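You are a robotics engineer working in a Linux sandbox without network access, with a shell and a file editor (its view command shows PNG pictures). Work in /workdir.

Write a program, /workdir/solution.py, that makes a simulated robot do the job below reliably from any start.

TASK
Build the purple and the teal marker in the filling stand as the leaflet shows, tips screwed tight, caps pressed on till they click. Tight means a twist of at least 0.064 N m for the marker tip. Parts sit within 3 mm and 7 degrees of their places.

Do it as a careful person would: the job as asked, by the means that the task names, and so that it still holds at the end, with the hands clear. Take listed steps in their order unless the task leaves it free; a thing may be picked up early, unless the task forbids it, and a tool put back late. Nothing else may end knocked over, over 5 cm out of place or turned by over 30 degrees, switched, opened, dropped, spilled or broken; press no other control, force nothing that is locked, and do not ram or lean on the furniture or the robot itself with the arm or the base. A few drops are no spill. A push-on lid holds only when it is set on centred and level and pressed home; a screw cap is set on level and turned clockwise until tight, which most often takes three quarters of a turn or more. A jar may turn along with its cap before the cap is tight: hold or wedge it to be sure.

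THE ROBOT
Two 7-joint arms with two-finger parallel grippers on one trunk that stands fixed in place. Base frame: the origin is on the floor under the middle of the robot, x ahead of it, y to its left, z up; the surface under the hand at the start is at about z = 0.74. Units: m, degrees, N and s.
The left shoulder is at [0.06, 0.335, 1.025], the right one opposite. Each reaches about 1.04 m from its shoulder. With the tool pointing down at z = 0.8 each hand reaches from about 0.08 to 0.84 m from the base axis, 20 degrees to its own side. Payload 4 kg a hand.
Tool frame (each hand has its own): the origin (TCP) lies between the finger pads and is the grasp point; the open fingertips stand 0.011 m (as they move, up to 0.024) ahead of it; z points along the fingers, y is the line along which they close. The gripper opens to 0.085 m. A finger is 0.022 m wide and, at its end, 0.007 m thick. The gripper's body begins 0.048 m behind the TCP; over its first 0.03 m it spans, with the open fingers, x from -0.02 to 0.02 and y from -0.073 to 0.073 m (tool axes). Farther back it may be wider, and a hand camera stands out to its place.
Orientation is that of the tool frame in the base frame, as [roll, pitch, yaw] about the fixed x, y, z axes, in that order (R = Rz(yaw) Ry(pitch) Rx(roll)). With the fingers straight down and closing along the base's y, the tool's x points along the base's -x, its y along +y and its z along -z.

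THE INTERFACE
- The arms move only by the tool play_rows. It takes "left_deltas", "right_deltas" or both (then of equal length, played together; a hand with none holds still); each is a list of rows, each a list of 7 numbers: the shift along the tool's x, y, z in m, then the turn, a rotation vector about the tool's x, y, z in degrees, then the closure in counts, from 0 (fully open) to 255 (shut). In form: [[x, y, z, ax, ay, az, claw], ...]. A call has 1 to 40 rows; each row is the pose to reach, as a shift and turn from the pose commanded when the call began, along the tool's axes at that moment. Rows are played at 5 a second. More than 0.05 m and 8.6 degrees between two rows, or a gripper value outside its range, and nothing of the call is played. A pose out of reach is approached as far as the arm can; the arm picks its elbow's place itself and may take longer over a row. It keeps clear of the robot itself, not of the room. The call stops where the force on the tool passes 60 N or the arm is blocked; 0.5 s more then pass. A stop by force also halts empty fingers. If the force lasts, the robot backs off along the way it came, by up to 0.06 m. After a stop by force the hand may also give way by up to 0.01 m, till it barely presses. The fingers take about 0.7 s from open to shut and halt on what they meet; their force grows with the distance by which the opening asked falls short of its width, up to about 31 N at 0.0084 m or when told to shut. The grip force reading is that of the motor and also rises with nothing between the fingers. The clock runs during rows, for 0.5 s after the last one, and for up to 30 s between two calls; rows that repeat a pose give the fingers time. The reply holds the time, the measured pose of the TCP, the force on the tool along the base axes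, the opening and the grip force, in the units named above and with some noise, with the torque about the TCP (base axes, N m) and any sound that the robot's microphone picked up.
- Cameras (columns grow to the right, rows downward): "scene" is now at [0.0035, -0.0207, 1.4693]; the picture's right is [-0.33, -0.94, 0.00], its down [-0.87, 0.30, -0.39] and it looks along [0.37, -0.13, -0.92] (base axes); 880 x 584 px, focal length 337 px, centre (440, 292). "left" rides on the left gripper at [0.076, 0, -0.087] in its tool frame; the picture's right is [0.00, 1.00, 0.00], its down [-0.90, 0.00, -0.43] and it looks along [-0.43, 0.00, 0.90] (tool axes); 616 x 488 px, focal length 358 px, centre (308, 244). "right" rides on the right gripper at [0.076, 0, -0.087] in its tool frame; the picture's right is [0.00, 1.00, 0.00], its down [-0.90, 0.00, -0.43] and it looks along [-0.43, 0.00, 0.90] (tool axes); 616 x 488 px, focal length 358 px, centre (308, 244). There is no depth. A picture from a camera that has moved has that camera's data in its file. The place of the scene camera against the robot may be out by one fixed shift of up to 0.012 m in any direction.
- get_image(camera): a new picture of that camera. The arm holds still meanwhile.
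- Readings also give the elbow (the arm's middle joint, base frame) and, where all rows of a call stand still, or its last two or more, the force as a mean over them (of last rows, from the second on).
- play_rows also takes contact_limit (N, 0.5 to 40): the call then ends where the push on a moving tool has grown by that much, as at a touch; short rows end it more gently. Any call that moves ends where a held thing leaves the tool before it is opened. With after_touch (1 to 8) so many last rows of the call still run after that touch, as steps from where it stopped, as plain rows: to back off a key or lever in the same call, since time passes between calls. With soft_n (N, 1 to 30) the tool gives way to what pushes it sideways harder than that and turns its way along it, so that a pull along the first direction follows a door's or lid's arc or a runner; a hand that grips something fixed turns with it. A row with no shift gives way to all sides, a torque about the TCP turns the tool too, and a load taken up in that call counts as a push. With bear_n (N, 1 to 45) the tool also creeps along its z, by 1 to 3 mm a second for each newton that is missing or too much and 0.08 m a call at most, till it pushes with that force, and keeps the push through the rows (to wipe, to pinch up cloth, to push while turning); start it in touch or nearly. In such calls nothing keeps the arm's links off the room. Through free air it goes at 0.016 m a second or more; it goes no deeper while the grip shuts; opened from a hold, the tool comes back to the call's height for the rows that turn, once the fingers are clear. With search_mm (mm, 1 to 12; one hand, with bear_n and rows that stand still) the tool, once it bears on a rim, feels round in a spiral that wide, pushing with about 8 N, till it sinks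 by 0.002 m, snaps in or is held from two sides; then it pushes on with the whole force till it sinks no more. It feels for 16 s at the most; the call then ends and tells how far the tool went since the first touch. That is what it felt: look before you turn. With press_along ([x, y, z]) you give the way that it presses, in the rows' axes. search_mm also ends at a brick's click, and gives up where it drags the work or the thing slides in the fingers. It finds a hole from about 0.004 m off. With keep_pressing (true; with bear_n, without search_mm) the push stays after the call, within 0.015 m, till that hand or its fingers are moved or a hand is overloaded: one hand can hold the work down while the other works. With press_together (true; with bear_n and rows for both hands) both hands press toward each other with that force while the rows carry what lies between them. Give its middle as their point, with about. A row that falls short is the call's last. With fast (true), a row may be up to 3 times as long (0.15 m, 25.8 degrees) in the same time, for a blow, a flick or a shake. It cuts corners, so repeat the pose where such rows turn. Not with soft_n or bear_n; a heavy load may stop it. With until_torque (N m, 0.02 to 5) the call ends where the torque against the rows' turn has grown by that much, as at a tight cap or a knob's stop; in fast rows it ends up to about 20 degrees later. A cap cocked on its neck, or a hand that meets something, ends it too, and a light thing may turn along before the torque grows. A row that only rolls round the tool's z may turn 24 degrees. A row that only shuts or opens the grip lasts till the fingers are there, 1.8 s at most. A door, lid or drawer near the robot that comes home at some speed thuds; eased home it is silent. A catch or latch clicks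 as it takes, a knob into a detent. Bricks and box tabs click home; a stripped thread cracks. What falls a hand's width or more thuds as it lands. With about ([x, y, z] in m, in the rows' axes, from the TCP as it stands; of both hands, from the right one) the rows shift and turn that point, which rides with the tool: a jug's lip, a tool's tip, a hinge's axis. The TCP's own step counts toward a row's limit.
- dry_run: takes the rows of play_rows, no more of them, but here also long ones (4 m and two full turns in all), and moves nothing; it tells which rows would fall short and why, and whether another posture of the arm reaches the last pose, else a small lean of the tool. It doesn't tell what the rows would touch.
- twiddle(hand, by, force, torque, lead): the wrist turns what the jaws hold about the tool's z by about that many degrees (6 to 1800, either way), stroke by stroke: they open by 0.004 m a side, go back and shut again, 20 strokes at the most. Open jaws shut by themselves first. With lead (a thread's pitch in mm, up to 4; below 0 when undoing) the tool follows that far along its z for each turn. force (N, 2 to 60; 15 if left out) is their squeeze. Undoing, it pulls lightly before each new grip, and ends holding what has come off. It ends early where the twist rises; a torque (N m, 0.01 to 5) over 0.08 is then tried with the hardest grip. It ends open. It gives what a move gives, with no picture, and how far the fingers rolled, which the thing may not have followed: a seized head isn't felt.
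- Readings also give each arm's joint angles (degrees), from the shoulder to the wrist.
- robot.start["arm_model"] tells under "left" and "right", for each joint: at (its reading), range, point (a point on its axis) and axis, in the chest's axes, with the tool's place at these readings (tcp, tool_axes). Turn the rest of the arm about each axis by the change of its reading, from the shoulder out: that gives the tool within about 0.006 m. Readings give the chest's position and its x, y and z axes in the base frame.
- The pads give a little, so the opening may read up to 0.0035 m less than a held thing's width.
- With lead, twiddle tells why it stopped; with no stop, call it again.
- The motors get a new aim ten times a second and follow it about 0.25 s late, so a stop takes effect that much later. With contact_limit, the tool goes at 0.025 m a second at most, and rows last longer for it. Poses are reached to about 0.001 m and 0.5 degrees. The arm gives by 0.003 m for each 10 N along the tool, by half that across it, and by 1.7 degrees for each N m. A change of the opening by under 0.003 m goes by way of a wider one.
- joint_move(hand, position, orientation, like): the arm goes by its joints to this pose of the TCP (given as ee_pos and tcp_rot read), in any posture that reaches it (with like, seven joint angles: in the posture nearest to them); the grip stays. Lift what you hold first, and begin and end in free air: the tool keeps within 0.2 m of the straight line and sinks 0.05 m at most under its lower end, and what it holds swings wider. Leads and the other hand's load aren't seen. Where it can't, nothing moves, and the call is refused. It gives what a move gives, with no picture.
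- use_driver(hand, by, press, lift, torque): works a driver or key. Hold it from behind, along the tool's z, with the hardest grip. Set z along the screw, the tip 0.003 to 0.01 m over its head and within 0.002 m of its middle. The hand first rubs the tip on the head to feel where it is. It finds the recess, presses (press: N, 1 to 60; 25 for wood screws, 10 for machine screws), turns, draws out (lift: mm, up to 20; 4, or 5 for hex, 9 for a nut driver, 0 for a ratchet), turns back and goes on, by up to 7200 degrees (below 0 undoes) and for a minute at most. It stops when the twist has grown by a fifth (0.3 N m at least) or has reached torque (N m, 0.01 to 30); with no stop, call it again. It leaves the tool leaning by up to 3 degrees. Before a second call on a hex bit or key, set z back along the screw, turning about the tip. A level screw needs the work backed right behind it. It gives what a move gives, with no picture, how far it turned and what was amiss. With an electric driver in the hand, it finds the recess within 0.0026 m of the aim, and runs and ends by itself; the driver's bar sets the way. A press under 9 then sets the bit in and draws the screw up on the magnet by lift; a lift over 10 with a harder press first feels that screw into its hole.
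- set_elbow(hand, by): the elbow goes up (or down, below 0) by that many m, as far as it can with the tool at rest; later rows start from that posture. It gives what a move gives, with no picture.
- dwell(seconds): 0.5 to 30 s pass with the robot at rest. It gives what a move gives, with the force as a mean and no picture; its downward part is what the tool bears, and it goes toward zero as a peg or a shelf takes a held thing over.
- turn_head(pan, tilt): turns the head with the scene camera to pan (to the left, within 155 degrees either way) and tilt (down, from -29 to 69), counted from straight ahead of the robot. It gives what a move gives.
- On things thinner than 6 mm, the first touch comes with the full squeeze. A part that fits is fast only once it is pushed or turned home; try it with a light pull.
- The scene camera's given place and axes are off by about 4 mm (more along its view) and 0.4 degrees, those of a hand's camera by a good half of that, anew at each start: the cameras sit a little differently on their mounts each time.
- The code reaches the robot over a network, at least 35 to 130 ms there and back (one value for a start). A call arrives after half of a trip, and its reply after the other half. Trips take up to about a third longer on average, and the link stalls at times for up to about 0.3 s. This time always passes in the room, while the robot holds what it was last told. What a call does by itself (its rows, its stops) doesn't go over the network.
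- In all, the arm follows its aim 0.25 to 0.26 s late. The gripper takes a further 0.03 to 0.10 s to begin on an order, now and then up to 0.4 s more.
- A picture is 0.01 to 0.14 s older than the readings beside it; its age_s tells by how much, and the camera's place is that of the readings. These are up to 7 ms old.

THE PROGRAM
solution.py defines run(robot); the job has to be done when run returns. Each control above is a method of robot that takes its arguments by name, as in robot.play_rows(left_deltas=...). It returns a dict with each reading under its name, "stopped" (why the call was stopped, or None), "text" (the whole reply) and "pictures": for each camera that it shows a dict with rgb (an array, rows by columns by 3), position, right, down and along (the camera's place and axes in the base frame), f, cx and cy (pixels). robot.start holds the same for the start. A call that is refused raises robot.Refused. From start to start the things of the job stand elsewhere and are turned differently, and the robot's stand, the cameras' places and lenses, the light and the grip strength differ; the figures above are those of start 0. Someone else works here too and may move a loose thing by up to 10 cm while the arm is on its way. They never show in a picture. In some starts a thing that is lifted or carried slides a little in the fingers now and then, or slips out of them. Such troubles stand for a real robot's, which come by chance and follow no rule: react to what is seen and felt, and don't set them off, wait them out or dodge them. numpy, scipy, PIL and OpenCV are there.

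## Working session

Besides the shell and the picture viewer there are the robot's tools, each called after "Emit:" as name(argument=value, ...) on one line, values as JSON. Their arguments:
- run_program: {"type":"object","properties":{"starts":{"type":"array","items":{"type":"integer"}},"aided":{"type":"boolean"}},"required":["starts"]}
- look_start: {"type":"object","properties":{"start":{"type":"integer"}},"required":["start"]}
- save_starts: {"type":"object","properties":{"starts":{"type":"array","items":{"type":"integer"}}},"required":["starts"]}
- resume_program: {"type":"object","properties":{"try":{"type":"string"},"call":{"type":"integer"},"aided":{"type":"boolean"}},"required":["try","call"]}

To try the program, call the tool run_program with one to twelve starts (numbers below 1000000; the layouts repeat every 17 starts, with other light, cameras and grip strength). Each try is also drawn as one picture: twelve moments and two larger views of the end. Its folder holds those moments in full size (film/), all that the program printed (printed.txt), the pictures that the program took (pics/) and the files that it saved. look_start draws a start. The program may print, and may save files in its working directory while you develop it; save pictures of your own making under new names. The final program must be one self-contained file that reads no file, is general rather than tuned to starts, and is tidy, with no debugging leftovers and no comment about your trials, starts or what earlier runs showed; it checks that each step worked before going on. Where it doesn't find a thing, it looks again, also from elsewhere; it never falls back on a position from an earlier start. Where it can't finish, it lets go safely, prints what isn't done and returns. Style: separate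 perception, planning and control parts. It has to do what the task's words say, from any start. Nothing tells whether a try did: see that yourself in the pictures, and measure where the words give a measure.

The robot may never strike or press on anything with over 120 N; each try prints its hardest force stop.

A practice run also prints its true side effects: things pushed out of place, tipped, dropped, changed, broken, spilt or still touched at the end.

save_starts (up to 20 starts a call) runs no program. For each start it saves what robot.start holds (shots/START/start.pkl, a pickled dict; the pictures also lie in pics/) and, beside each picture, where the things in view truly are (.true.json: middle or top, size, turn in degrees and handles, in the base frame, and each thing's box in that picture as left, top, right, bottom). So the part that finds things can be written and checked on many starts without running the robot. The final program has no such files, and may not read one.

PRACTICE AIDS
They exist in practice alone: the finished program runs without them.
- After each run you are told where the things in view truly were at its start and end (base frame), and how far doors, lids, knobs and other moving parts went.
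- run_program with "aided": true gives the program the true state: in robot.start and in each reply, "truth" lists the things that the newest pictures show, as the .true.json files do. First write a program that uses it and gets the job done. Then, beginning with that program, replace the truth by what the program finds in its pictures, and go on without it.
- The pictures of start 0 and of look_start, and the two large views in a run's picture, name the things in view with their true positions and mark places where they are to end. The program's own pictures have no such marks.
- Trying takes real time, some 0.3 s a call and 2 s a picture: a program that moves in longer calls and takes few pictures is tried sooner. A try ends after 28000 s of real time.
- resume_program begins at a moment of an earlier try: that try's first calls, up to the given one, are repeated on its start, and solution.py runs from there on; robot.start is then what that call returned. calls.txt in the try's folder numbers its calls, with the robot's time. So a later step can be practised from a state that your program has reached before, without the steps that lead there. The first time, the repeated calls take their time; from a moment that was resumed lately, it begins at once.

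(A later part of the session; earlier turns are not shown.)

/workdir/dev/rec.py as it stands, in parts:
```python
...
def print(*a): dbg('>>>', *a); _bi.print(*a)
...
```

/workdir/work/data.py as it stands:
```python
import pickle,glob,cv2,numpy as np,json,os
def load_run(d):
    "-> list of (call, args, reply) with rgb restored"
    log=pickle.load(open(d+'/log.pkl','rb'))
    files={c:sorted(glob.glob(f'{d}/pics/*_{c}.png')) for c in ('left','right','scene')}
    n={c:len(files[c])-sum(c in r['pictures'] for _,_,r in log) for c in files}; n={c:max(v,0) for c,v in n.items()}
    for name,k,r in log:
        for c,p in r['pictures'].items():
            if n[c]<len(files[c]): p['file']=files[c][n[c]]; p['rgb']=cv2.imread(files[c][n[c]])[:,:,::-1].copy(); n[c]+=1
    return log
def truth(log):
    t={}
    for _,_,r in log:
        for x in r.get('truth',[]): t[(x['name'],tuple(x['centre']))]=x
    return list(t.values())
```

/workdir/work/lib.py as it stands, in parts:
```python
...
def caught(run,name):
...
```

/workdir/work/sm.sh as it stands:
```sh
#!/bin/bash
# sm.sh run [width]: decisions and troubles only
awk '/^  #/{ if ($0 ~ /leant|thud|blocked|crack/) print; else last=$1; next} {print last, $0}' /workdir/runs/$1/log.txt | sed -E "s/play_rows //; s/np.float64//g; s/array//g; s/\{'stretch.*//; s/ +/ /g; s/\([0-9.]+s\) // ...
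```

View /workdir/runs/026_start1007/film.png

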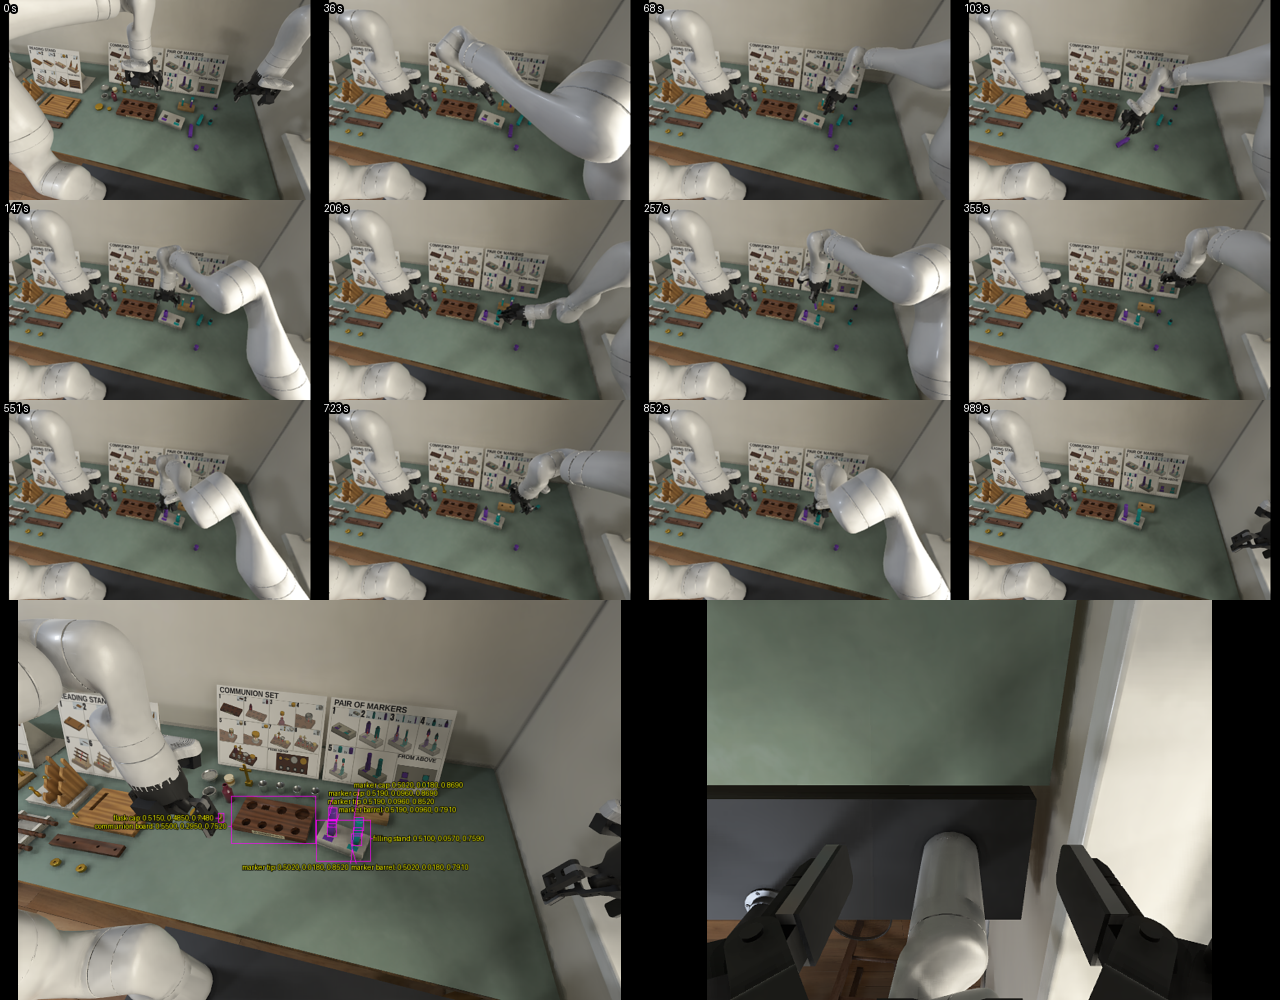

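```bash
cd /workdir; grep -c "leant\|crack" runs/026_*/log.txt; grep -h "thud" runs/026_*/log.txt | cut -c1-60; ls runs/026_start1007; cat runs/026_start1007/printed.txt | head -30; cat src/32_finding.py
```

```text
runs/026_start1003/log.txt:0
runs/026_start1004/log.txt:0
runs/026_start1005/log.txt:0
runs/026_start1006/log.txt:0
runs/026_start1007/log.txt:0
runs/026_start1008/log.txt:0
  #209 play_rows t=336.4 r 10  [0.6205, -0.1086, 0.8983] [17
  #316 play_rows t=616.8 r 11  [0.5289, -0.1004, 0.9259] [17
  #363 play_rows t=691.4 r 11  [0.5191, -0.13, 0.9233] [-179
calls.txt
caught.pkl
film
film.png
log.pkl
log.txt
pics
printed.txt
solution.py
purple tip: it slipped out of the fingers
teal tip: it slipped out of the fingers
teal tip: it slipped out of the fingers
Both markers are built.


# ======================================================================================
# Perception: finding the things
# ======================================================================================

def blobs(view, colour, ignored=False):
    """The patches of a colour: middle, area, and direction of the long axis, in pixels."""
    mask = (view.colours[colour] & ~(view.fingers | ignored)).astype(np.uint8)
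    count, labels, stats, middles = cv2.connectedComponentsWithStats(mask)
    for label in range(1, count):
        left, top, width, height, area = stats[label]
        if area >= 40:
            spots = np.argwhere(labels[top:top + height, left:left + width] == label)[:, ::-1]
            yield middles[label], area, np.linalg.eigh(np.cov(spots.T))[1][:, 1]


def find_stand(views, table, built):
    """The stand with what is built in it, by its two patches. None if it is not seen."""
    top = table + STAND_SIZE[2]
    guesses = []
    for view in views:
        spots = [[view.at_height(middle, top) for middle, _, _ in blobs(view, colour)]
                 for colour in COLOURS]
        for purple, teal in itertools.product(*spots):
            if abs(np.linalg.norm(teal - purple) - 0.08) < 0.012 and teal[0] + purple[0] < 2 * STAND_LIMIT:
                pose = shift(*(purple + teal) / 2) @ turn(z=heading(teal - purple))
                guesses.append(Stand(pose @ shift(y=-PATCHES["teal"][:, 1].mean()), built))

    def score(stand):
        return min(agreement(stand, colour, views) for colour in COLOURS)

    fitted = [refine(stand, views, (), ON_THE_LEVEL).thing
              for stand in sorted(guesses, key=score, reverse=True)[:3]]
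    best = max(fitted, key=score, default=None)
    return best if best and score(best) > 0.5 else None


def resting_parts(kind, colour, floor, direction):
    """The ways in which a part can rest on a level surface; lying, it points along a heading."""
    if kind is CARTRIDGE:
        yield Part(kind, colour, shift(z=floor + BLOCK_FLOOR), (BLOCK_HEIGHT - BLOCK_FLOOR, 1.0))
    else:
        yield Part(kind, colour, shift(z=floor))
    for way in (direction, direction + 180):
        yield Part(kind, colour, shift(z=floor + kind.width / 2) @ turn(z=way) @ turn(y=90))


def guess_parts(view, kind, colour, table, others):
    """Parts on the table that would explain a patch of colour in one view."""
    for middle, area, axis in blobs(view, colour):
        spot = view.at_height(middle, table + kind.width / 2)
        direction = heading(view.at_height(middle + axis, spot[2]) - spot)
        if not within(WORK_AREA, spot):
            continue
        for part in resting_parts(kind, colour, table, direction):
            height = part.body()[2]
            part = part.at(shift(*view.at_height(middle, height) - part.body()) @ part.pose)
            overlap = Overlap(view, part, colour, others)
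            if overlap.seen and 0.5 * overlap.area < area < 1.7 * overlap.area:
                error = view.at_height(middle, height) - view.at_height(overlap.centroid, height)
                yield part.at(shift(*error) @ part.pose)


def likeliest(guesses, views, others, count=4):
    """The few guesses that agree best with the views. The first of the others is the stand."""
    distinct = []
    for part in guesses:
        if not others[0].encloses(part.axis()) and not any(
                np.linalg.norm(part.pose[:3, 3] - other.pose[:3, 3]) < 0.003
                and part.pose[:3, 2] @ other.pose[:3, 2] > 0.99 for other in distinct):
            distinct.append(part)
    return sorted(distinct, key=lambda part: -agreement(part, part.colour, views, others))[:count]


def fits_on_table(key, views, table, others, **options):
    guesses = [part for view in views for part in guess_parts(view, *key, table, others)]
    return [refine_resting(part, views, others, **options) for part in likeliest(guesses, views, others)]


def upside_down(cap, views):
    """A cap's outline is alike either way round; its open end shows a rim round a bore."""
    evidence = 0.0
    for view, (height, sign) in itertools.product(views, ((0.0, -1), (CAP.length, 1))):
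        facing = sign * cap.pose[:3, 2] @ unit(view.pose[:3, 3] - transform(cap.pose, UP * height))
        pixels = view.project(transform(cap.pose, lathe((0.0072, height), (0.0097, height))))
        bore, rim = view.sample(pixels.reshape(2, -1, 2))
        if (facing > 0.35 and view.shows(pixels).all()
                and np.mean(colour_score(rim, cap.colour) > COLOUR_THRESHOLD) > 0.6):
            contrast = np.abs(np.log((bore.sum(1) + 30) / (rim.sum(1) + 30))).mean()
            evidence += sign * facing * (contrast - BORE_CONTRAST)
    return evidence > 0


def find_parts(wanted, views, stand):
    """Finds as many of the wanted (kind, colour) as it can on the table."""
    table = stand.pose[2, 3] - STAND_SIZE[2]
    candidates = [fit for key in wanted for fit in fits_on_table(key, views, table, [stand], reaches=(6, 3))]

    def score(part):
        rivals = [other for other in found.values() if other.key != part.key]
        known = [stand, *rivals]
        on_sheet = part.middle()[0] > FAR_PART and max(
            Overlap(view, part, part.colour, known).on_table for view in views) < 0.15
        taken = any(np.linalg.norm(part.middle() - other.middle()) < 0.015 for other in rivals)
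        return 0.0 if on_sheet or taken else agreement(part, part.colour, views, known)

    def judged(fit, merit):
        part = fit.thing
        fallen = part.kind is not BARREL and part.lying() or part.kind is CAP and upside_down(part, views)
        return replace(part, doubtful=bool(fallen or merit < 0.7 or not fit.good()))

    # The clearest part is settled first; a second round judges each in the light of all others.
    found = {}
    for _ in range(2):
        remaining = candidates
        while remaining:
            merit, best = max(((score(fit.thing), fit) for fit in remaining), key=lambda pair: pair[0])
            found.pop(best.thing.key, None)
            if merit > 0.6:
                found[best.thing.key] = judged(best, merit)
            remaining = [fit for fit in remaining if fit.thing.key != best.thing.key]
    return found


def stray_spots(colour, views, table, known, count=2):
    """Where the patches of a colour that no known thing explains come from, the likeliest first."""
    sightings = [(view, middle) for view in views
                 for middle, _, _ in blobs(view, colour, ignored=covered(view, known, 3))
                 if within((WORK_AREA[0], STAND_LIMIT, *WORK_AREA[2:]), view.at_height(middle, table + 0.02))]
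    spots = np.array([view.at_height(middle, table + height)
                      for view, middle in sightings for height in np.arange(0.006, 0.085, 0.004)])
    votes = sum(np.exp(-np.sum((view.project(spots) - middle) ** 2, 1) / 100) for view, middle in sightings)
    for _ in range(count):
        if np.any(votes):
            best = spots[np.argmax(votes)]
            votes[np.linalg.norm(spots - best, axis=1) < 0.05] = 0.0
            yield best


def find_stray(key, views, table, known):
    """A part in any pose: it may have come to rest on or against another thing. None if it is not seen."""
    def tumbled(spot):
        for slope, way, lift in itertools.product(
                (0, 30, 60, 75, 90, 105, 120, 150, 180), range(0, 360, 20), (0.0, 0.007)):
            part = Part(*key, turn(z=way) @ turn(y=slope))
            yield part.at(shift(*spot + lift * UP - part.body()) @ part.pose)

    def fitted(part):
        spread = (0.005, 0.005, 0.005, 8.0, 8.0, 8.0 * (kind is BARREL))
        return refine(part, views, known, spread, frame=placed(part.pose, part.middle()), **rounds)

    def merit(fit):
        if known[0].encloses(fit.thing.axis()) or fit.thing.corners()[:, 2].min() < table - 0.003:
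            return 0.0
        return agreement(fit.thing, colour, views, known) + fit.share() / 2 + 0.05 * (fit in on_table)

    (kind, colour), rounds = key, dict(reaches=(12, 6, 3), sharp=(3, 2))
    on_table = fits_on_table(key, views, table, known, **rounds)
    anyhow = [fitted(part) for spot in stray_spots(colour, views, table, known)
              for part in likeliest(tumbled(spot), views, known, count=6)]
    best = max(on_table + anyhow, key=merit, default=None)
    if not best or merit(best) < 1.0:
        return None
    if kind is CAP and upside_down(best.thing, views):
        return best.thing.at(best.thing.pose @ shift(z=CAP.length) @ turn(y=180))
    return best.thing


BORE_CONTRAST = 0.17
WORK_AREA = (0.15, 1.0, -0.55, 0.60)
NEAR_EDGE = 0.30     # nothing tall stands between the robot and this x
FAR_PART = 0.70      # the leaflet stands beyond this x
STAND_LIMIT = 0.77   # and what looks like the stand beyond this x is its drawing there
TALL = 0.6
CELL = 0.0025
GRID = (round((WORK_AREA[1] - WORK_AREA[0]) / CELL), round((WORK_AREA[3] - WORK_AREA[2]) / CELL))


def within(area, point):
    return area[0] < point[0] < area[1] and area[2] < point[1] < area[3]


def cells(points):
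    """The (row, column) of the height maps that each point lies over, as fractions."""
    return (np.asarray(points)[..., :2] - (WORK_AREA[0], WORK_AREA[2])) / CELL


def cell_under(points):
    """The index into the height maps for each point."""
    return tuple(np.clip(np.round(cells(points)).astype(int), 0, np.subtract(GRID, 1)).T)


def footprint(corners):
    mask = np.zeros(GRID, np.uint8)
    fill(mask, hull(cells(corners)[:, ::-1]), 1)
    return mask > 0


def behind_leaflet(heights):
    """How far each cell lies behind the foot of the leaflet, which leans at the table's far side."""
    inward = heights[:round((FAR_PART - WORK_AREA[0]) / CELL):-1]
    depths = 1 + np.cumsum(np.where(inward > 0.002, 1, -2), axis=0).argmax(0)
    return CELL * (np.arange(-GRID[0], 0)[:, None] + median_filter(depths, 61, mode="nearest"))


def without_specks(heights):
    """Narrow gaps between known things are hard to see into; nothing stands in them."""
    heights = cv2.morphologyEx(heights, cv2.MORPH_OPEN, np.ones((3, 3), np.uint8))
    taken = (heights > 0).view(np.uint8)
    labels = cv2.connectedComponents(taken)[1]
    return heights * np.isin(labels, labels[cv2.erode(taken, np.ones((5, 5), np.uint8)) > 0])


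def map_clutter(views, table, known, earlier):
    """How high the things that are not known may stand. A place is free where some view sees bare
    table through it, or low wooden things below it. What no view clears counts as tall, and what
    none shows is as an earlier map has it."""
    def plan_of(view, mask, level):
        lens = np.array([[view.focal, 0, view.centre[0]], [0, view.focal, view.centre[1]], [0, 0, 1]])
        plane = np.array([[0, CELL, WORK_AREA[0]], [CELL, 0, WORK_AREA[2]],
                          [0, 0, table + level], [0, 0, 1]])
        return cv2.warpPerspective(mask.view(np.uint8), lens @ (inverse(view.pose) @ plane)[:3],
                                   GRID[::-1], flags=cv2.INTER_NEAREST | cv2.WARP_INVERSE_MAP)

    heights, mirrors = np.full(GRID, TALL, np.float32), np.zeros(GRID, np.float32)
    for level in np.arange(0.15, -0.001, -0.005):
        low = level < BLOCK_HEIGHT
        free = sum(plan_of(view, view.table if low else view.table | view.wood, level)
                   for view in views) > 0
        heights[free] = level
        if level < 0.05:
            # The sides of a shiny thing mirror the table, so only its top fails to clear.
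            looks = sum(plan_of(view, ~view.fingers, level) for view in views)
            mirrors = np.maximum(mirrors, (level + 0.005) * (~free & (looks > 1)), dtype=np.float32)
    heights = np.minimum(heights, np.where(looks > 0, TALL, earlier))
    behind = behind_leaflet(heights)
    heights = np.maximum(heights, mirrors * (behind < -0.035))
    heights[behind >= 0] = 0.005 + LEAFLET_SLOPE * behind[behind >= 0]
    before_table = heights[:round((NEAR_EDGE - WORK_AREA[0]) / CELL)]
    np.minimum(before_table, 0.05, out=before_table)
    # What is left uncleared right beside the known things is their own blur, unless it is wood.
    wooden = sum(plan_of(view, view.wood, BLOCK_HEIGHT - 0.003) for view in views) > 0.7 * looks
    for corners in (corners for thing in known for corners in thing.solids()):
        beside = grown(footprint(corners), 3)
        heights[beside] = np.minimum(heights, BLOCK_HEIGHT * wooden)[beside]
    return without_specks(heights)
```

```bash
cd /workdir; cat src/33_checking.py src/41_paths.py
```

```text
# ======================================================================================
# Perception: keeping track of the things
# ======================================================================================

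# A thing is sought by its colour first or, since a glancing view shows little of that, by edges alone.
FAR_OR_NEAR = (dict(reaches=(12, 6, 3), sharp=(3, 2)), dict(reaches=(), sharp=(4, 3, 2)))
HARDLY_MOVED = (0.0004, 0.0004, 0.0, 0.0, 0.0, 0.4)
SOCKET_PLAY = 0.0005


def is_missing(thing, colour, view, others):
    """Whether a view shows that a thing is not in its place. A glancing one can't."""
    overlap = Overlap(view, thing, colour, others)
    steep = unit(view.pose[:3, 3] - thing.middle())[2] > 0.45
    return steep and overlap.seen and overlap.filled < 0.3


def is_hidden(part, view, scene):
    """Whether the stand or an unknown thing hides much of a part from a view."""
    def hidden(point):
        ray = point + np.arange(0.008, 0.08, 0.003)[:, None] * unit(view.pose[:3, 3] - point)
        return scene.stand.encloses(ray) or np.any(ray[:, 2] < scene.table + scene.clutter[cell_under(ray)])

    return np.mean([hidden(point) for point in part.axis()]) > 0.4


def scene_changed(scene, view, near):
    """Whether a view shows that a thing has left its place or come close to a point."""
    if any(is_missing(scene.stand, colour, view, scene.loose.values()) for colour in COLOURS) or any(
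            is_missing(part, part.colour, view, scene.things(key)) and not is_hidden(part, view, scene)
            for key, part in scene.loose.items()):
        return True
    known = covered(view, scene.things(), 8)
    for colour in COLOURS:
        for middle, area, _ in blobs(view, colour, ignored=known):
            spot = view.at_height(middle, scene.table + 0.015)
            size = area * (view.distance(spot) / view.focal) ** 2
            if (size > 0.01 ** 2 and np.linalg.norm((spot - near)[:2]) < 0.15
                    and scene.clutter[cell_under(spot)] == 0):
                return True
    return False


def track_resting(part, views, others):
    """The exact pose of a loose part. None if the last view doesn't show it near its place."""
    fit = max((refine_resting(part, views, others, **rounds) for rounds in FAR_OR_NEAR), key=Fit.share)
    overlap = Overlap(views[-1], fit.thing, part.colour, others)
    there = overlap.score > 0.7 or fit.good() and (overlap.filled > 0.25 or not overlap.seen)
    return fit.thing if there else None


def between_pads(held):
    """A part's pose in the tool frame once the pads have centred it and turned it square."""
    axis = unit(held.pose[:3, 2] * [1, 0, 1])
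    across = np.array([0.0, np.copysign(1.0, held.pose[1, 1]), 0.0])
    pose = np.eye(4)
    pose[:3, :3] = np.column_stack([cross(across, axis), across, axis])
    return Part(*held.key, placed(pose, held.middle() * [1, 0, 1] - axis * held.kind.length / 2))


def outline_support(view, part, shifts):
    """How much of a held part's outline lies on edges, with its colour inside, for each shift.
    Each end counts as much as the two sides."""
    pieces, points, normals = zip(*outlines(view, [part], (), sharp=True))
    coloured = np.repeat([piece.coloured for piece in pieces], [len(own) for own in points])
    pixels, normals = view.project(np.vstack(points) + shifts[:, None]), np.vstack(normals)
    edges, doubled = view.sample(pixels, view.contours), (normals @ (1, 1j)) ** 2
    clear = np.maximum(edges[..., 0] * doubled.real + edges[..., 1] * doubled.imag, 0)
    inside, outside = (view.sample(pixels + reach * normals, view.colours[part.colour].view(np.uint8))
                       for reach in (-3, 3))
    facing = 1 + np.round(0.9 * normals[:, 1]).astype(int)
    return (clear + 0.3 * coloured * (1.0 * inside - outside)) @ (1 / np.bincount(facing)[facing]) / 3


def displacement(first, second):
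    """How far the corners of a part lie apart in two poses, on average."""
    return np.linalg.norm(first.corners() - second.corners(), axis=1).mean()


def track_held(view):
    """The pose of the hand's load in the tool frame. It can slide and turn between the pads; the
    less it has to have moved to fit the view, the better. None if it is not seen there."""
    pads = view.tool @ shift(z=0.012)
    part = view.load.at(view.tool @ view.load.pose)

    def moved(amounts):
        return part.at(nudge(pads, amounts, 1.0) @ part.pose)

    def merit(trial):
        slide = 1000 * displacement(part, trial)
        return outline_support(view, trial, np.zeros((1, 3)))[0] - 0.1 * np.log1p(slide) - 0.01 * slide

    def fitted(amounts):
        play = 0.0003 + displacement(part, moved(amounts)) / 4
        spread = np.array([play, 0.0003, play, 0.2, 1000 * play, 0.2])
        return refine(part, [view], (), spread, frame=pads, reaches=(), sharp=(3, 2, 1.5),
                      start=amounts / spread)

    shifts = lattice((-0.012, 0.012), (0.0, 0.0), (-0.012, 0.018), 0.0006)
    guesses = []
    for angle in range(-30, 31, 2):
        supports = outline_support(view, moved(np.r_[0, 0, 0, 0, angle, 0]), shifts @ pads[:3, :3].T)
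        guesses.append(np.r_[shifts[np.argmax(supports)], 0, angle, 0])
    guesses.sort(key=lambda amounts: -merit(moved(amounts)))
    fits = [fitted(amounts) for amounts in (np.zeros(6), *guesses[:6])]
    best = max((fit for fit in fits if fit.share() >= 0.4), default=None,
               key=lambda fit: merit(fit.thing) + fit.share() / 2 + 0.05 * (fit is fits[0]))
    return best and part.at(inverse(view.tool) @ best.thing.pose)


def visibility(view, stand, colour):
    """How many points of outline a view can show of the stand; those of one marker count double."""
    return sum(len(points) * (1 + (piece.colour == colour))
               for piece, points, _ in outlines(view, [stand], (), sharp=False))


def fit_marker(stand, colour, views, others, top_spread=0.0):
    """Fits the stand, the play of one marker in its socket, and the height of its top part.
    Returns the stand and the fit."""
    def model(spread, values):
        motion = nudge(shift(*stand.middle()), values[:6], spread)
        play = shift(*SOCKET_PLAY * np.tanh(values[6:8]))
        parts = [part.at(play @ motion @ placed(part.pose, [*socket[:2], part.pose[2, 3]]))
                 for part in stand.marker(colour)]
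        parts[-1:] = [part.at(raised(part.pose, values[8] * top_spread)) for part in parts[-1:]]
        return [rest.at(motion @ rest.pose), *stacked(parts)]

    rest, socket = stand.with_marker(colour, []), stand.seat(BARREL, colour).pose[:3, 3]
    far, near = (fit_edges(partial(model, spread), 9, views, others, **rounds)
                 for spread, rounds in zip((ON_THE_LEVEL, HARDLY_MOVED), FAR_OR_NEAR))
    fit = far if far.share() > near.share() + 0.03 else near
    return fit.things[0].with_marker(colour, fit.things[1:]), fit


def measure_top(stand, colour, views, others):
    """The stand with the top part of one marker at the height where the views show it.
    None if that part is not on the marker."""
    def lifted(height):
        *below, top = stand.marker(colour)
        pose = raised(stand.seat(top.kind, colour).pose, height)
        return stand.with_marker(colour, [*below, top.at(pose)])

    def score(trial):
        return agreement(trial, colour, views, others)

    guess = max(map(lifted, np.arange(0.0, 0.021, 0.002)), key=score)
    stand, fit = fit_marker(guess, colour, views, others, top_spread=0.003)
    below = stand.marker(colour)[:-1]
    without = score(stand.with_marker(colour, below)) if below else 0.0
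    return stand if fit.good() and score(stand) > max(without, 0.6) else None


def find_on_marker(key, views, scene):
    """The stand with a part that has dropped into its place. None if it has not."""
    kind, colour = key
    stand = scene.stand.with_marker(colour, [*scene.stand.marker(colour), scene.stand.seat(kind, colour)])
    return measure_top(stand, colour, views, scene.loose.values())


# ======================================================================================
# Planning: what the arms reach, and their ways from pose to pose
# ======================================================================================

SIDE_SIGN = {"left": 1.0, "right": -1.0}
UPPER_ARM, FOREARM = 0.4208, 0.3143
MAX_STRETCH = 0.715
BLOCKED = 100.0            # the cost of what can't be done
MARGINS = ((0.002, BLOCKED), (0.005, 6.0), (0.009, 2.0), (0.014, 0.7))    # and of coming so close


def other_side(side):
    return "left" if side == "right" else "right"


def parking_spot(side):
    return 0.28, SIDE_SIGN[side] * 0.34


def shoulder(side):
    return np.array([0.06, SIDE_SIGN[side] * 0.335, 1.025])


def wrist(tool):
    return tool[:3, 3] - WRIST_BEHIND_TCP * tool[:3, 2]


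def top_elbow(side, tool):
    """Where the elbow is when it stands as high as it can."""
    reach = wrist(tool) - shoulder(side)
    stretch, way = np.linalg.norm(reach), unit(reach)
    along = min((UPPER_ARM ** 2 - FOREARM ** 2 + stretch ** 2) / (2 * stretch), UPPER_ARM - 1e-4)
    return shoulder(side) + along * way + np.sqrt(UPPER_ARM ** 2 - along ** 2) * unit(UP - way * way[2])


@dataclass
class Posture:
    """How an arm stands at a tool pose when its elbow is up."""
    stretch: float     # from shoulder to wrist
    twist: float       # of the forearm
    bend: float        # of the wrist
    roll: float        # of the hand
    room: float        # between the forearm's ends and the mast of the head or the parked hand
    flare: float       # how far those ends stand out sideways beyond the shoulder
    lead: float        # how far the wrist is from standing right over the shoulder

    @classmethod
    def at(cls, side, tool):
        reach, elbow = wrist(tool) - shoulder(side), top_elbow(side, tool) - shoulder(side)
        forearm, pointing = unit(reach - elbow), tool[:3, 2]
        hinge = unit(cross(forearm, pointing))
        return cls(np.linalg.norm(reach), angle_about(forearm, unit(cross(elbow, forearm)), hinge),
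                   np.degrees(np.arccos(np.clip(forearm @ pointing, -1.0, 1.0))),
                   angle_about(-pointing, hinge, -tool[:3, 1]),
                   min(np.linalg.norm((shoulder(side) + end)[:2] - post) for end in (elbow, reach)
                       for post in ((0.0, 0.0), parking_spot(other_side(side)))),
                   max(SIDE_SIGN[side] * end[1] for end in (elbow, reach)), np.linalg.norm(reach[:2]))

    def cost(self):
        """Zero for an easy posture, about one near a limit."""
        shares = np.array([(self.stretch - 0.67) / (MAX_STRETCH - 0.67), (0.36 - self.stretch) / 0.06,
                           (abs(self.twist) - 60) / 55, (40 - self.bend) / 18, (self.bend - 94) / 18,
                           (abs(self.roll) - 100) / 50, (0.22 - self.room) / 0.06,
                           (self.flare - 0.03) / 0.045, (0.25 - self.lead) / 0.06])
        return BLOCKED if shares.max() > 1 else np.maximum(shares, 0).sum()


def drawn_in(side, tool):
    """The pose, moved level toward the shoulder as far as it takes to be in reach."""
    def fits(pose):
        posture = Posture.at(side, pose)
        return posture.stretch <= MAX_STRETCH + 0.005 and posture.bend <= 114

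    inward = unit((shoulder(side) - wrist(tool)) * [1, 1, 0])
    for distance in np.arange(0.0, 0.25, 0.005):
        pose = shift(*inward * distance) @ tool
        if fits(pose):
            break
    return pose


def tool_pose(position, yaw, pointing=-UP):
    """The tool pointing a given way. At yaw 0 the camera is on the robot's side of the hand."""
    return placed(swing(-UP, pointing) @ turn(z=yaw) @ POINTING_DOWN, position)


def tool_yaw(tool):
    return heading((swing(tool[:3, 2], -UP) @ tool)[:3, 0] * -1)


def tool_tilt(tool):
    return np.degrees(np.arccos(np.clip(-tool[2, 2], -1.0, 1.0)))


def parking_pose(side):
    return tool_pose([*parking_spot(side), 1.06], 180)


class Obstacles:
    """What one hand has to keep clear of: the table, the things on it and the parked other hand.
    The level is the height over the table of the surface that it takes a part from."""

    def __init__(self, scene, things, side, level=0.0):
        self.table, self.level = scene.table, level
        heights = scene.clutter.copy()
        parked = transform(parking_pose(other_side(side)), lathe((0.11, -0.5), (0.11, 0.0)))
        solids = [corners for thing in things for corners in thing.solids()]
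        for corners in [*solids, parked]:
            under = footprint(corners)
            heights[under] = np.maximum(heights[under], corners[:, 2].max() - scene.table)
        if level:
            heights[(level - 0.001 < heights) & (heights < level + 0.009)] = level - 0.001
        self.floor = max([scene.table + 0.09] + [corners[:, 2].max() for corners in solids]) + 0.02
        widened = [cv2.dilate(heights, disc(round(margin / CELL))) for margin, _ in MARGINS]
        self.maps = [np.where(wide > 0, wide + 0.4 * margin, 0.0)
                     for wide, (margin, _) in zip(widened, MARGINS)]

    @cached_property
    def room(self):
        """How far each cell lies from anything that stands higher than the level."""
        return cv2.distanceTransform((self.maps[0] <= self.level).view(np.uint8), cv2.DIST_L2, 5) * CELL

    def cost(self, tool, points):
        """How close the points (tool frame) come to anything. Only the pads may skim the table."""
        spots = transform(tool, points)
        heights, under = spots[:, 2] - self.table, cell_under(spots)
        body = heights[points[:, 2] < -0.02].min()
        return max([cost * np.any(heights < tops[under]) for tops, (_, cost) in zip(self.maps, MARGINS)]
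                   + [cost * (body < margin + 0.004) for margin, cost in MARGINS])

    def above(self, side, tool, points):
        """The pose, raised as far as it takes to be over everything."""
        lowest = transform(tool, points)[:, 2].min()
        for height in max(self.floor - lowest, 0.0) + np.arange(0.0, 0.13, 0.03):
            pose = drawn_in(side, raised(tool, height))
            if not self.cost(pose, points):
                break
        return pose


def straight(start, goal, step=0.03, angle=8.0):
    """Evenly spaced poses after the start, up to the goal."""
    distance, rotation = gap(start, goal)
    count = int(max(np.ceil(distance / step), np.ceil(rotation / angle), 1))
    return [blend(start, goal, (i + 1) / count) for i in range(count)]


def sweep(side, start, goal, points, floor, yaw_change, upright, inward):
    """Poses from over the start to over the goal that keep the points (tool frame) over the floor
    height. On the way the tool may stand more upright and swerve inward, toward the shoulder."""
    count = int(max(np.linalg.norm(goal[:2, 3] - start[:2, 3]) / 0.04, abs(yaw_change) / 7,
                    (tool_tilt(start) + tool_tilt(goal)) / 8)) + 1
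    poses = []
    for share in np.linspace(0, 1, count + 1):
        midway = np.sqrt(4 * share * (1 - share))
        position = (1 - share) * start[:3, 3] + share * goal[:3, 3]
        position += inward * midway * unit((shoulder(side) - position) * [1, 1, 0])
        pointing = unit((1 - share) * start[:3, 2] + share * goal[:3, 2] - upright * midway ** 2 * UP)
        poses.append(tool_pose(position, tool_yaw(start) + share * yaw_change, pointing))
    height = floor - min((points @ pose[2, :3]).min() for pose in poses)
    return [drawn_in(side, raised(pose, max(height - pose[2, 3], 0.0))) for pose in poses]


def wrist_follows(side, poses, roll):
    """Whether the arm can go through the poses, beginning with the hand at this roll."""
    postures = [Posture.at(side, pose) for pose in poses]
    rolls = np.unwrap([posture.roll for posture in postures], period=360)
    rolls += 360 * np.round((roll - rolls[0]) / 360)
    return (abs(rolls[-1]) < 175 and np.abs(rolls).max() < max(175, abs(rolls[0]) + 5)
            and all(posture.bend > 12 and abs(posture.twist) < 140 and posture.stretch > 0.27
                    and posture.room > 0.12 and posture.flare < 0.08 and posture.lead > 0.16
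                    for posture in postures[1:]))


def route(side, start, roll, goal, points, obstacles):
    """The clearest way up from the start, over everything, and down to the goal. None if the arm
    has no way there."""
    short = wrap(tool_yaw(goal) - tool_yaw(start))
    best, least = None, np.inf
    for extra, inward, upright, yaw_change in itertools.product(
            (0.0, 0.06), (0.0, 0.08), (0.0, 1.0), (short, short - np.copysign(360, short))):
        poses = sweep(side, start, goal, points, obstacles.floor + extra, yaw_change, upright, inward)
        if wrist_follows(side, poses, roll):
            costs = [obstacles.cost(pose, points) for pose in poses]
            if sum(costs) < least:
                best, least = [*poses, goal], sum(costs)
            if not any(costs[1:-1]):
                break
    return best


def first_possible(side, poses):
    return min(poses, key=lambda tool: Posture.at(side, tool).cost() >= BLOCKED)


def camera_over(side, spot, yaw, table):
    """The tool pose, at about this yaw, from which its camera looks straight down on a spot."""
    def pose(change):
        tool = turn(z=yaw + change) @ swing(transform(POINTING_DOWN, CAMERA_AXIS), -UP) @ POINTING_DOWN
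        return drawn_in(side, placed(tool, [*spot, table + 0.40] - transform(tool, CAMERA_IN_TOOL)))

    return first_possible(side, map(pose, (0, -30, 30, -60, 60, -90, 90)))


def camera_toward(side, point, roll, distance, lean=(0.0, 0.0)):
    """The tool pose, at about this roll, from which its camera looks at a point. The lean makes
    the tool point away from the shoulder and to the left of that."""
    def pose(share, ahead, outward):
        way = [lean[0] + ahead, share * lean[1] + SIDE_SIGN[side] * outward, -1.0]
        tool = tool_pose(np.zeros(3), away - 180 + roll, unit(transform(turn(z=away), way)))
        in_tool = CAMERA_IN_TOOL + distance * CAMERA_AXIS
        return drawn_in(side, placed(tool, point - transform(tool, in_tool)))

    away = heading(point - shoulder(side))
    return first_possible(side, itertools.starmap(pose, itertools.product(
        (1.0, 0.5, 0.0), (0.0, 0.25, -0.25), (0.0, 0.25))))


# Where the camera looks down on the table: x, y and the yaw of the left hand (the right mirrors it).
SURVEY_SPOTS = ((0.45, -0.10, 90), (0.58, 0.14, 90), (0.62, 0.06, 180),
                (0.62, -0.24, 180), (0.47, -0.22, 180), (0.42, 0.08, 180))
FURTHER_SPOTS = ((0.36, 0.14, 120), (0.36, -0.05, 150), (0.36, -0.27, 240),
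                 (0.60, -0.32, 210), (0.70, -0.08, 150), (0.62, 0.18, 150))
# From where it looks at a fallen part: roll, distance and lean.
CLOSE_VIEWS = ((-135, 0.22, (0.25, 0.25)), (-45, 0.22, (-0.2, 0.25)),
               (45, 0.22, (-0.2, -0.25)), (135, 0.22, (0.25, -0.25)))
# From where it looks at the stand to learn how it sits on its mount: roll, distance and lean.
CALIBRATION_VIEWS = ((-100, 0.25, (0.1, -0.6)), (-35, 0.25, (0.1, 0.6)),
                     (35, 0.25, (0.1, -0.6)), (100, 0.25, (0.1, 0.6)))
```

```bash
cd /workdir; cat src/42_planning.py; cat work/t50.py; cd work; python t50.py 025_start9 635
```

```text
# ======================================================================================
# Planning: how a part is taken and where it is set
# ======================================================================================

LEANS = (0, 12, 24, 35, 45, 55, 70, 90, 110, 135, 180)    # of the tool against the part's axis
MAX_LEAN = 55              # with more, a part has to be laid down and taken anew
MAX_TAKING_TILT = 46
PLAY = 0.016               # how much wider than a part the fingers open
NARROW_PLAY = 0.007        # and where there is little room
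FLOOR_GAP = 0.002          # between the fingertips and what a part lies on
APPROACH = 0.11            # how far over a part the hand stops to look
PUSH_GAP = 0.008           # how far behind a part the shut fingers come down
PUSH_LENGTHS = (0.02, 0.04, 0.06, 0.08)
STAGING_COST = 5.0
HAND_CHANGE_COST = 1.5


@dataclass(frozen=True, eq=False)
class Move:
    """A place where a hand takes, leaves or pushes a part."""
    cost: float = np.inf
    side: str = None
    tool: np.ndarray = None
    part: Part = None          # as it rests there
    spin: float = None         # about the marker's axis, if the part goes into the marker
    play: float = PLAY
    push: np.ndarray = None    # how far the shut fingers go on, if they push the part


def cheapest(moves):
    return min(moves, key=lambda move: move.cost, default=Move())


def grip(kind, lean, lying, offset=0.0):
    """The tool's pose in the frame of a part that it takes at a lean."""
    sine, cosine = np.sin(np.radians(lean)), np.cos(np.radians(lean))
    reach = fingertip_reach(kind.width)
    direct = abs(lean) <= MAX_LEAN
    along = (kind.front + reach * cosine + PAD_HALF_WIDTH * abs(sine) if direct
             else kind.waist + offset + 0.018 * cosine)
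    across = (reach * abs(sine) / 2 if direct and not lying else
              reach * abs(sine) + PAD_HALF_WIDTH * abs(cosine) - kind.width / 2 + FLOOR_GAP)
    return shift(x=np.sign(lean) * across, z=along) @ turn(y=lean) @ POINTING_DOWN


def grips(kind, lying, direct):
    """The grips to choose from, each with a cost of its own."""
    for lean in sorted({wrap(sign * lean) for lean in LEANS for sign in (1, -1)}, key=abs):
        if abs(lean) <= MAX_LEAN:
            end_on = kind is CARTRIDGE and 20 < lean < 50     # the camera could not tell its tilt
            yield grip(kind, lean, lying), 0.5 * (lying and lean < 0) + 3 * end_on
        elif not direct:
            for offset in (0.0, -0.022, 0.022, -0.036, 0.036) if lying and kind.length > 0.08 else (0.0,):
                yield grip(kind, lean, lying, offset), 40 * abs(offset)


def pushes(part):
    """Frames just behind a resting part, at its floor, whose x is a way to push it. A lying one is
    pushed on an end or broadside."""
    ways = [(part.middle(), angle) for angle in ((90, -90) if part.lying() else range(0, 360, 30))]
    if part.lying():
        ways += [(part.axis()[end], 180 * end + slant) for end in (0, -1) for slant in (0, 5, -5, 18, -18)]
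    for aim, angle in ways:
        frame = turn(z=heading(part.pose[:3, 2]) + angle)
        behind = ((part.corners() - aim) @ frame[:3, 0]).min() - PUSH_GAP
        yield placed(frame, [*aim[:2], part.corners()[:, 2].min()]) @ shift(x=behind)


def pushing_poses():
    """Poses of the shut hand in such a frame, each with a cost of its own."""
    pads = box((-PAD_HALF_WIDTH, PAD_HALF_WIDTH), (-0.007, 0.007), (fingertip_reach(0.0),))
    leans = (0.0, 0.0), (0.45, 0.0), (0.0, 0.4), (0.0, -0.4)
    for yaw, lean, aside in itertools.product(range(0, 360, 90), leans, np.sin(np.linspace(-1.2, 1.2, 9))):
        tool = tool_pose(np.zeros(3), yaw, unit(np.array([*lean, -1.0])))
        x, y, z = transform(tool, pads).T
        position = -x.max(), aside * np.ptp(y) / 2 - y.mean(), FLOOR_GAP - z.min()
        yield placed(tool, position), 2.0 * any(lean) + 3 * aside ** 2


def setting_pose(held, target, guard):
    """The tool pose that brings a held part to a target pose, or as near as the fingertips can
    while they stay over the guard height."""
    tool = target @ inverse(held.pose)
    lowest = transform(tool, fingertips(held.kind.width))[:, 2].min()
    return raised(tool, max(guard - lowest, 0.0))


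def seating_pose(held, stand, spin):
    """The tool pose that sets a held part into its marker, and the part as it comes to rest."""
    kind = held.kind
    target = raised(stand.seat(*held.key).pose, kind.landing - kind.seat) @ turn(z=spin)
    return setting_pose(held, target, stand.pose[2, 3] + kind.guard), held.at(target)


def free_spots(obstacles, count=2):
    """The roomiest spots of the table within easy reach."""
    room = obstacles.room
    spots = lattice((0.36, 0.56), (-0.26, 0.10), (obstacles.table,) * 2, 0.02)
    merits = np.minimum(room[cell_under(spots)], 0.11) - 0.05 * np.linalg.norm(
        spots[:, :2] - (0.46, -0.12), axis=1)
    for _ in range(count):
        best = spots[np.argmax(merits)]
        merits[np.linalg.norm(spots - best, axis=1) < 0.08] = -1
        if room[cell_under(best)] > 0.05:
            yield best


class Planner:
    """Plans the way of one part into its marker, by way of the table if no grip serves for both
    taking and setting it."""

    def __init__(self, scene, key, busy_side):
        self.scene, self.key, self.busy_side = scene, key, busy_side
        self.kind, self.colour = key
        things = scene.things(without=key)
        without_marker = [scene.stand.with_marker(self.colour, []), *things[1:]]
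        level = scene.loose[key].corners()[:, 2].min() - scene.table if key in scene.loose else 0.0
        self.obstacles = {side: Obstacles(scene, things, side, level * (level > 0.015)) for side in SIDE_SIGN}
        self.seat_obstacles = {side: Obstacles(scene, without_marker, side) for side in SIDE_SIGN}
        self.points = {play: hand_points(self.kind.width + play) for play in (PLAY, NARROW_PLAY)}
        self.onward_costs = {}

    def cost(self, side, tool, obstacles, points=None, rise=APPROACH):
        """What it costs a hand to come down to a pose and to leave it again."""
        strain = max(Posture.at(side, pose).cost() for pose in (tool, raised(tool, rise)))
        return strain if strain >= BLOCKED else strain + obstacles[side].cost(tool, self.points[PLAY] if points is None else points)

    def seating(self, side, held):
        """The best way to set a held part into its marker."""
        def move(spin):
            tool, part = seating_pose(held, self.scene.stand, spin)
            if tool_tilt(tool) > MAX_LEAN + 12:
                return Move()
            rise = max(self.kind.mouth - self.kind.landing + 0.035, 0.06)
            return Move(self.cost(side, tool, self.seat_obstacles, rise=rise), side, tool, part, spin)

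        return cheapest(map(move, self.kind.spins))

    def rests(self):
        """Ways to leave the part on the table."""
        for spot, way in itertools.product(free_spots(self.obstacles["right"]), range(0, 180, 45)):
            for part in resting_parts(self.kind, self.colour, spot[2], way):
                if part.lying() or (way == 0 and self.kind is not CARTRIDGE):
                    yield part.at(shift(*(spot - part.middle())[:2]) @ part.pose)

    @cached_property
    def stages(self):
        """The ways to leave the part on the table, with the cost of going on from there."""
        return [(part, self.best_grip(part, direct=True).cost + part.lying())
                for part in self.rests()]

    def laying(self, side, held, stages):
        """The best way to set a held part on the table."""
        def moves():
            for part, cost in stages:
                for spin in (0, 180) if part.lying() else self.kind.spins:
                    target = part.pose @ turn(z=spin)
                    tool = setting_pose(held, target, self.scene.table + FLOOR_GAP / 2)
                    fall = (tool @ held.pose - target)[2, 3]
                    if tool_tilt(tool) < MAX_LEAN + 12 and fall < 0.02 and cost < BLOCKED:
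                        yield Move(cost + 500 * fall + self.cost(side, tool, self.obstacles),
                                   side, tool, held.at(target))

        return cheapest(moves())

    def onward(self, side, held, direct=False):
        """The best thing to do with a held part."""
        move = self.seating(side, held)
        if direct or move.cost < STAGING_COST:
            return move
        return cheapest([move, self.laying(
            side, held, [(part, cost + STAGING_COST) for part, cost in self.stages])])

    def taking(self, part):
        """The best way to take a resting part."""
        move = self.best_grip(part, direct=True)
        return move if move.cost < STAGING_COST else self.best_grip(part, direct=False)

    def best_grip(self, part, direct):
        best, lying = Move(), part.lying()
        for side, (hold, own_cost), spin, play in itertools.product(
                SIDE_SIGN, grips(self.kind, lying, direct), (0, 180) if lying else self.kind.spins,
                (PLAY, NARROW_PLAY)):
            resting = part.at(part.pose @ turn(z=spin))
            tool = resting.pose @ hold
            cost = (own_cost + HAND_CHANGE_COST * (side != self.busy_side) + 2.5 * (play != PLAY)
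                    + (tool_tilt(tool) / 40) ** 2)
            if tool_tilt(tool) > MAX_TAKING_TILT or cost >= best.cost:
                continue
            cost += self.cost(side, tool, self.obstacles, self.points[play])
            if cost < min(best.cost, BLOCKED):
                case = (side, hold.tobytes(), direct)
                if case not in self.onward_costs:
                    self.onward_costs[case] = self.onward(side, part.at(inverse(hold)), direct).cost
                best = cheapest([best, Move(cost + self.onward_costs[case], side, tool, resting,
                                            play=play)])
        return best

    def pushing(self, part):
        """The best way to push a part that is hemmed in to where a hand can take it."""
        def room(length):
            return self.obstacles["right"].room[cell_under(part.axis() + length * frame[:3, 0])]

        def outcome(length):
            pushed = part.at(shift(*length * frame[:3, 0]) @ part.pose)
            return min(self.taking(pushed).cost, 30) + 400 * np.mean(np.maximum(0.03 - room(length), 0))

        points, best = hand_points(0.0), Move()
        around = {side: Obstacles(self.scene, self.scene.things(), side, self.obstacles[side].level)
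                  for side in SIDE_SIGN}
        for frame in pushes(part):
            moves = [Move(cost + HAND_CHANGE_COST * (side != self.busy_side), side, frame @ pose, part)
                     for side in SIDE_SIGN for pose, cost in pushing_poses()]
            costs = np.array([self.cost(move.side, move.tool, around, points) for move in moves])
            for length in PUSH_LENGTHS:
                push = (PUSH_GAP + length) * frame[:3, 0]
                for index, step in itertools.product(np.flatnonzero(costs < BLOCKED), (0.01, 0.0)):
                    tool = shift(*push - step * frame[:3, 0]) @ moves[index].tool
                    costs[index] = max(costs[index], self.cost(moves[index].side, tool, self.obstacles, points))
                if costs.min() >= BLOCKED or np.any(room(length) < min(room(0).min(), self.kind.width / 2) - 0.003):
                    break
                move = cheapest(replace(move, cost=move.cost + cost) for move, cost in zip(moves, costs))
                best = cheapest([best, replace(move, cost=move.cost + 30 * length + outcome(length), push=push)])
        return best

    def from_above(self, part, hold, turning=False):
        """The best upright tool pose on a part in its marker; a turning hand needs room all round."""
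        def moves():
            for side in SIDE_SIGN:
                tools = [part.pose @ turn(z=spin) @ hold for spin in ANY_SPIN]
                room = max(self.seat_obstacles[side].cost(tool, self.points[PLAY]) for tool in tools)
                for tool in tools:
                    yield Move(self.cost(side, tool, self.seat_obstacles, rise=0.04) + turning * room
                               + HAND_CHANGE_COST * (side != self.busy_side)
                               + abs(Posture.at(side, tool).roll) / 300, side, tool, part)

        return cheapest(moves())
from lib import *
import sys
src=open('/workdir/src/32_finding.py').read(); a=src.index('def find_stray'); b=src.index('BORE_CONTRAST =')
exec(src[a:b].replace('    if not best or','    global BEST; BEST=best; print("   ",[round(float(merit(f)),2) for f in on_table],[round(float(merit(f)),2) for f in anyhow],best and (best.matched,best.expected))\n    if not best or'))
run=sys.argv[1]; T=[]
for i,a,r in caught(run,'find_stray'):
    if str(i) in sys.argv[2:]:
        key,V,table,known=a; key=tuple(key); S=list(stray_spots(key[1],V,table,known)); print(i,[mm(s) for s in S]); q=find_stray(key,V,table,known)
        p=BEST.thing; print('   ',mm(p.middle()),np.round(p.pose[:3,2],2),q is not None)
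        for v in V: T.append(draw(v,[p],300,crop=(v.project(S[0] if S else p.middle()),0.08*v.focal/v.distance(p.middle()))))
sheet(T,4)
635 [array([386.2, -74. , 809.6]), array([290.8,  43.8, 745.6])]
    [0.39, 0.36, 0.35, 0.18] [0.21, 0.2, 0.19, 0.21, 0.25, 0.22, 0.0, 0.0, 0.0, 0.0, 0.0, 0.0] (array([19, 13, 16,  0]), array([ 77,  54, 103,   0]))
    [442.  204.6 751.2] [0.42 0.91 0.  ] False
```

```bash
cd /workdir/work; ./sm.sh 025_start9 | awk '$1>="#590" && $1<"#720"' | grep -v "^#[0-9] \|^#[0-9][0-9] " | head -40; python - <<'E'
from lib import *
for i,a,r in caught('025_start9','find_stray'):
    print(i,a[0][1],a[0][0].name,len(a[1]),r is not None)
E
```

```text
#590 * track_resting [572.6 -184.7 767.1] moved [-0.3 -0.1 0. ] 0.0 TRUE-EST [0.4 -0.3 -0.1] tilt 0/0
#592 * track_resting [572.6 -184.7 767.1] moved [0. -0. 0.] 0.0 TRUE-EST [0.4 -0.3 -0.1] tilt 0/0
#594 * track_resting [572.9 -184.4 767.1] moved [0.3 0.2 0. ] 0.0 TRUE-EST [0.1 -0.6 -0.1] tilt 0/0
#598 == seat cost 0.0 left purple tip tool [404.8 115.5 860.1] yaw 78 tilt 12 lean 12 spin 105 
#600 -- DROP purple tip [460.2 15.2 897. ]
 #601 t=1022.3 l 3 [0.4598 0.0176 0.928] [179.7 -11.3 -82.7] F [0.5 0.2 0.5] w 0.0386 J [40 28 11 94 -18 53 63] E [0.22 0.2 1.39] [heard: thud]
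#602 >>> purple tip: it slipped out of the fingers
#604 == survey purple tip
#620 * find_stand [440.3 94.8 777.6] -26.7
#620 * find_parts teal cap [616 -94 756] | purple cap [699 -161 756] MISSING purple tip
#620 * fit_marker [-0.1 -0. 0. ] 0.06 seat [404.2 112.4] [65 136 83 0 0 146] [90 241 111 0 0 239]
#620 * measure_top None
#620 == search purple tip
#635 * find_stray None
#652 * find_stray None
#671 * find_stand [440.2 94.8 777.6] -26.5
#671 * find_parts teal cap [616 -94 756] | purple cap [699 -161 756] MISSING purple tip
#671 * fit_marker [0.1 0. 0. ] 0.1 seat [404.2 112.7] [70 138 78 0 0 150 226 214 178 161 205 194 204 192 127 136 47 116 0 35] [89 241 111 0 0 239 445 393 307 418 435 378 
#671 * measure_top None
#671 == search purple tip
#687 * find_stray None
#703 * find_stray None
#703 >>> purple tip: it is not to be seen
#705 == survey purple tip
285 purple cartridge 4 True
388 teal cartridge 4 True
438 teal cartridge 4 True
519 teal tip 4 True
635 purple tip 4 False
652 purple tip 4 False
687 purple tip 4 False
703 purple tip 4 False
739 purple tip 4 False
756 purple tip 4 False
791 purple tip 4 False
807 purple tip 4 False
843 purple tip 4 False
859 purple tip 4 False
895 purple tip 4 False
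911 purple tip 4 False
947 purple tip 4 False
963 purple tip 4 False
999 purple tip 4 False
1015 purple tip 4 False
1051 purple tip 4 False
1067 purple tip 4 False
1102 purple tip 4 False
1118 purple tip 4 False
1189 teal cap 4 True
1227 teal cap 4 True
```

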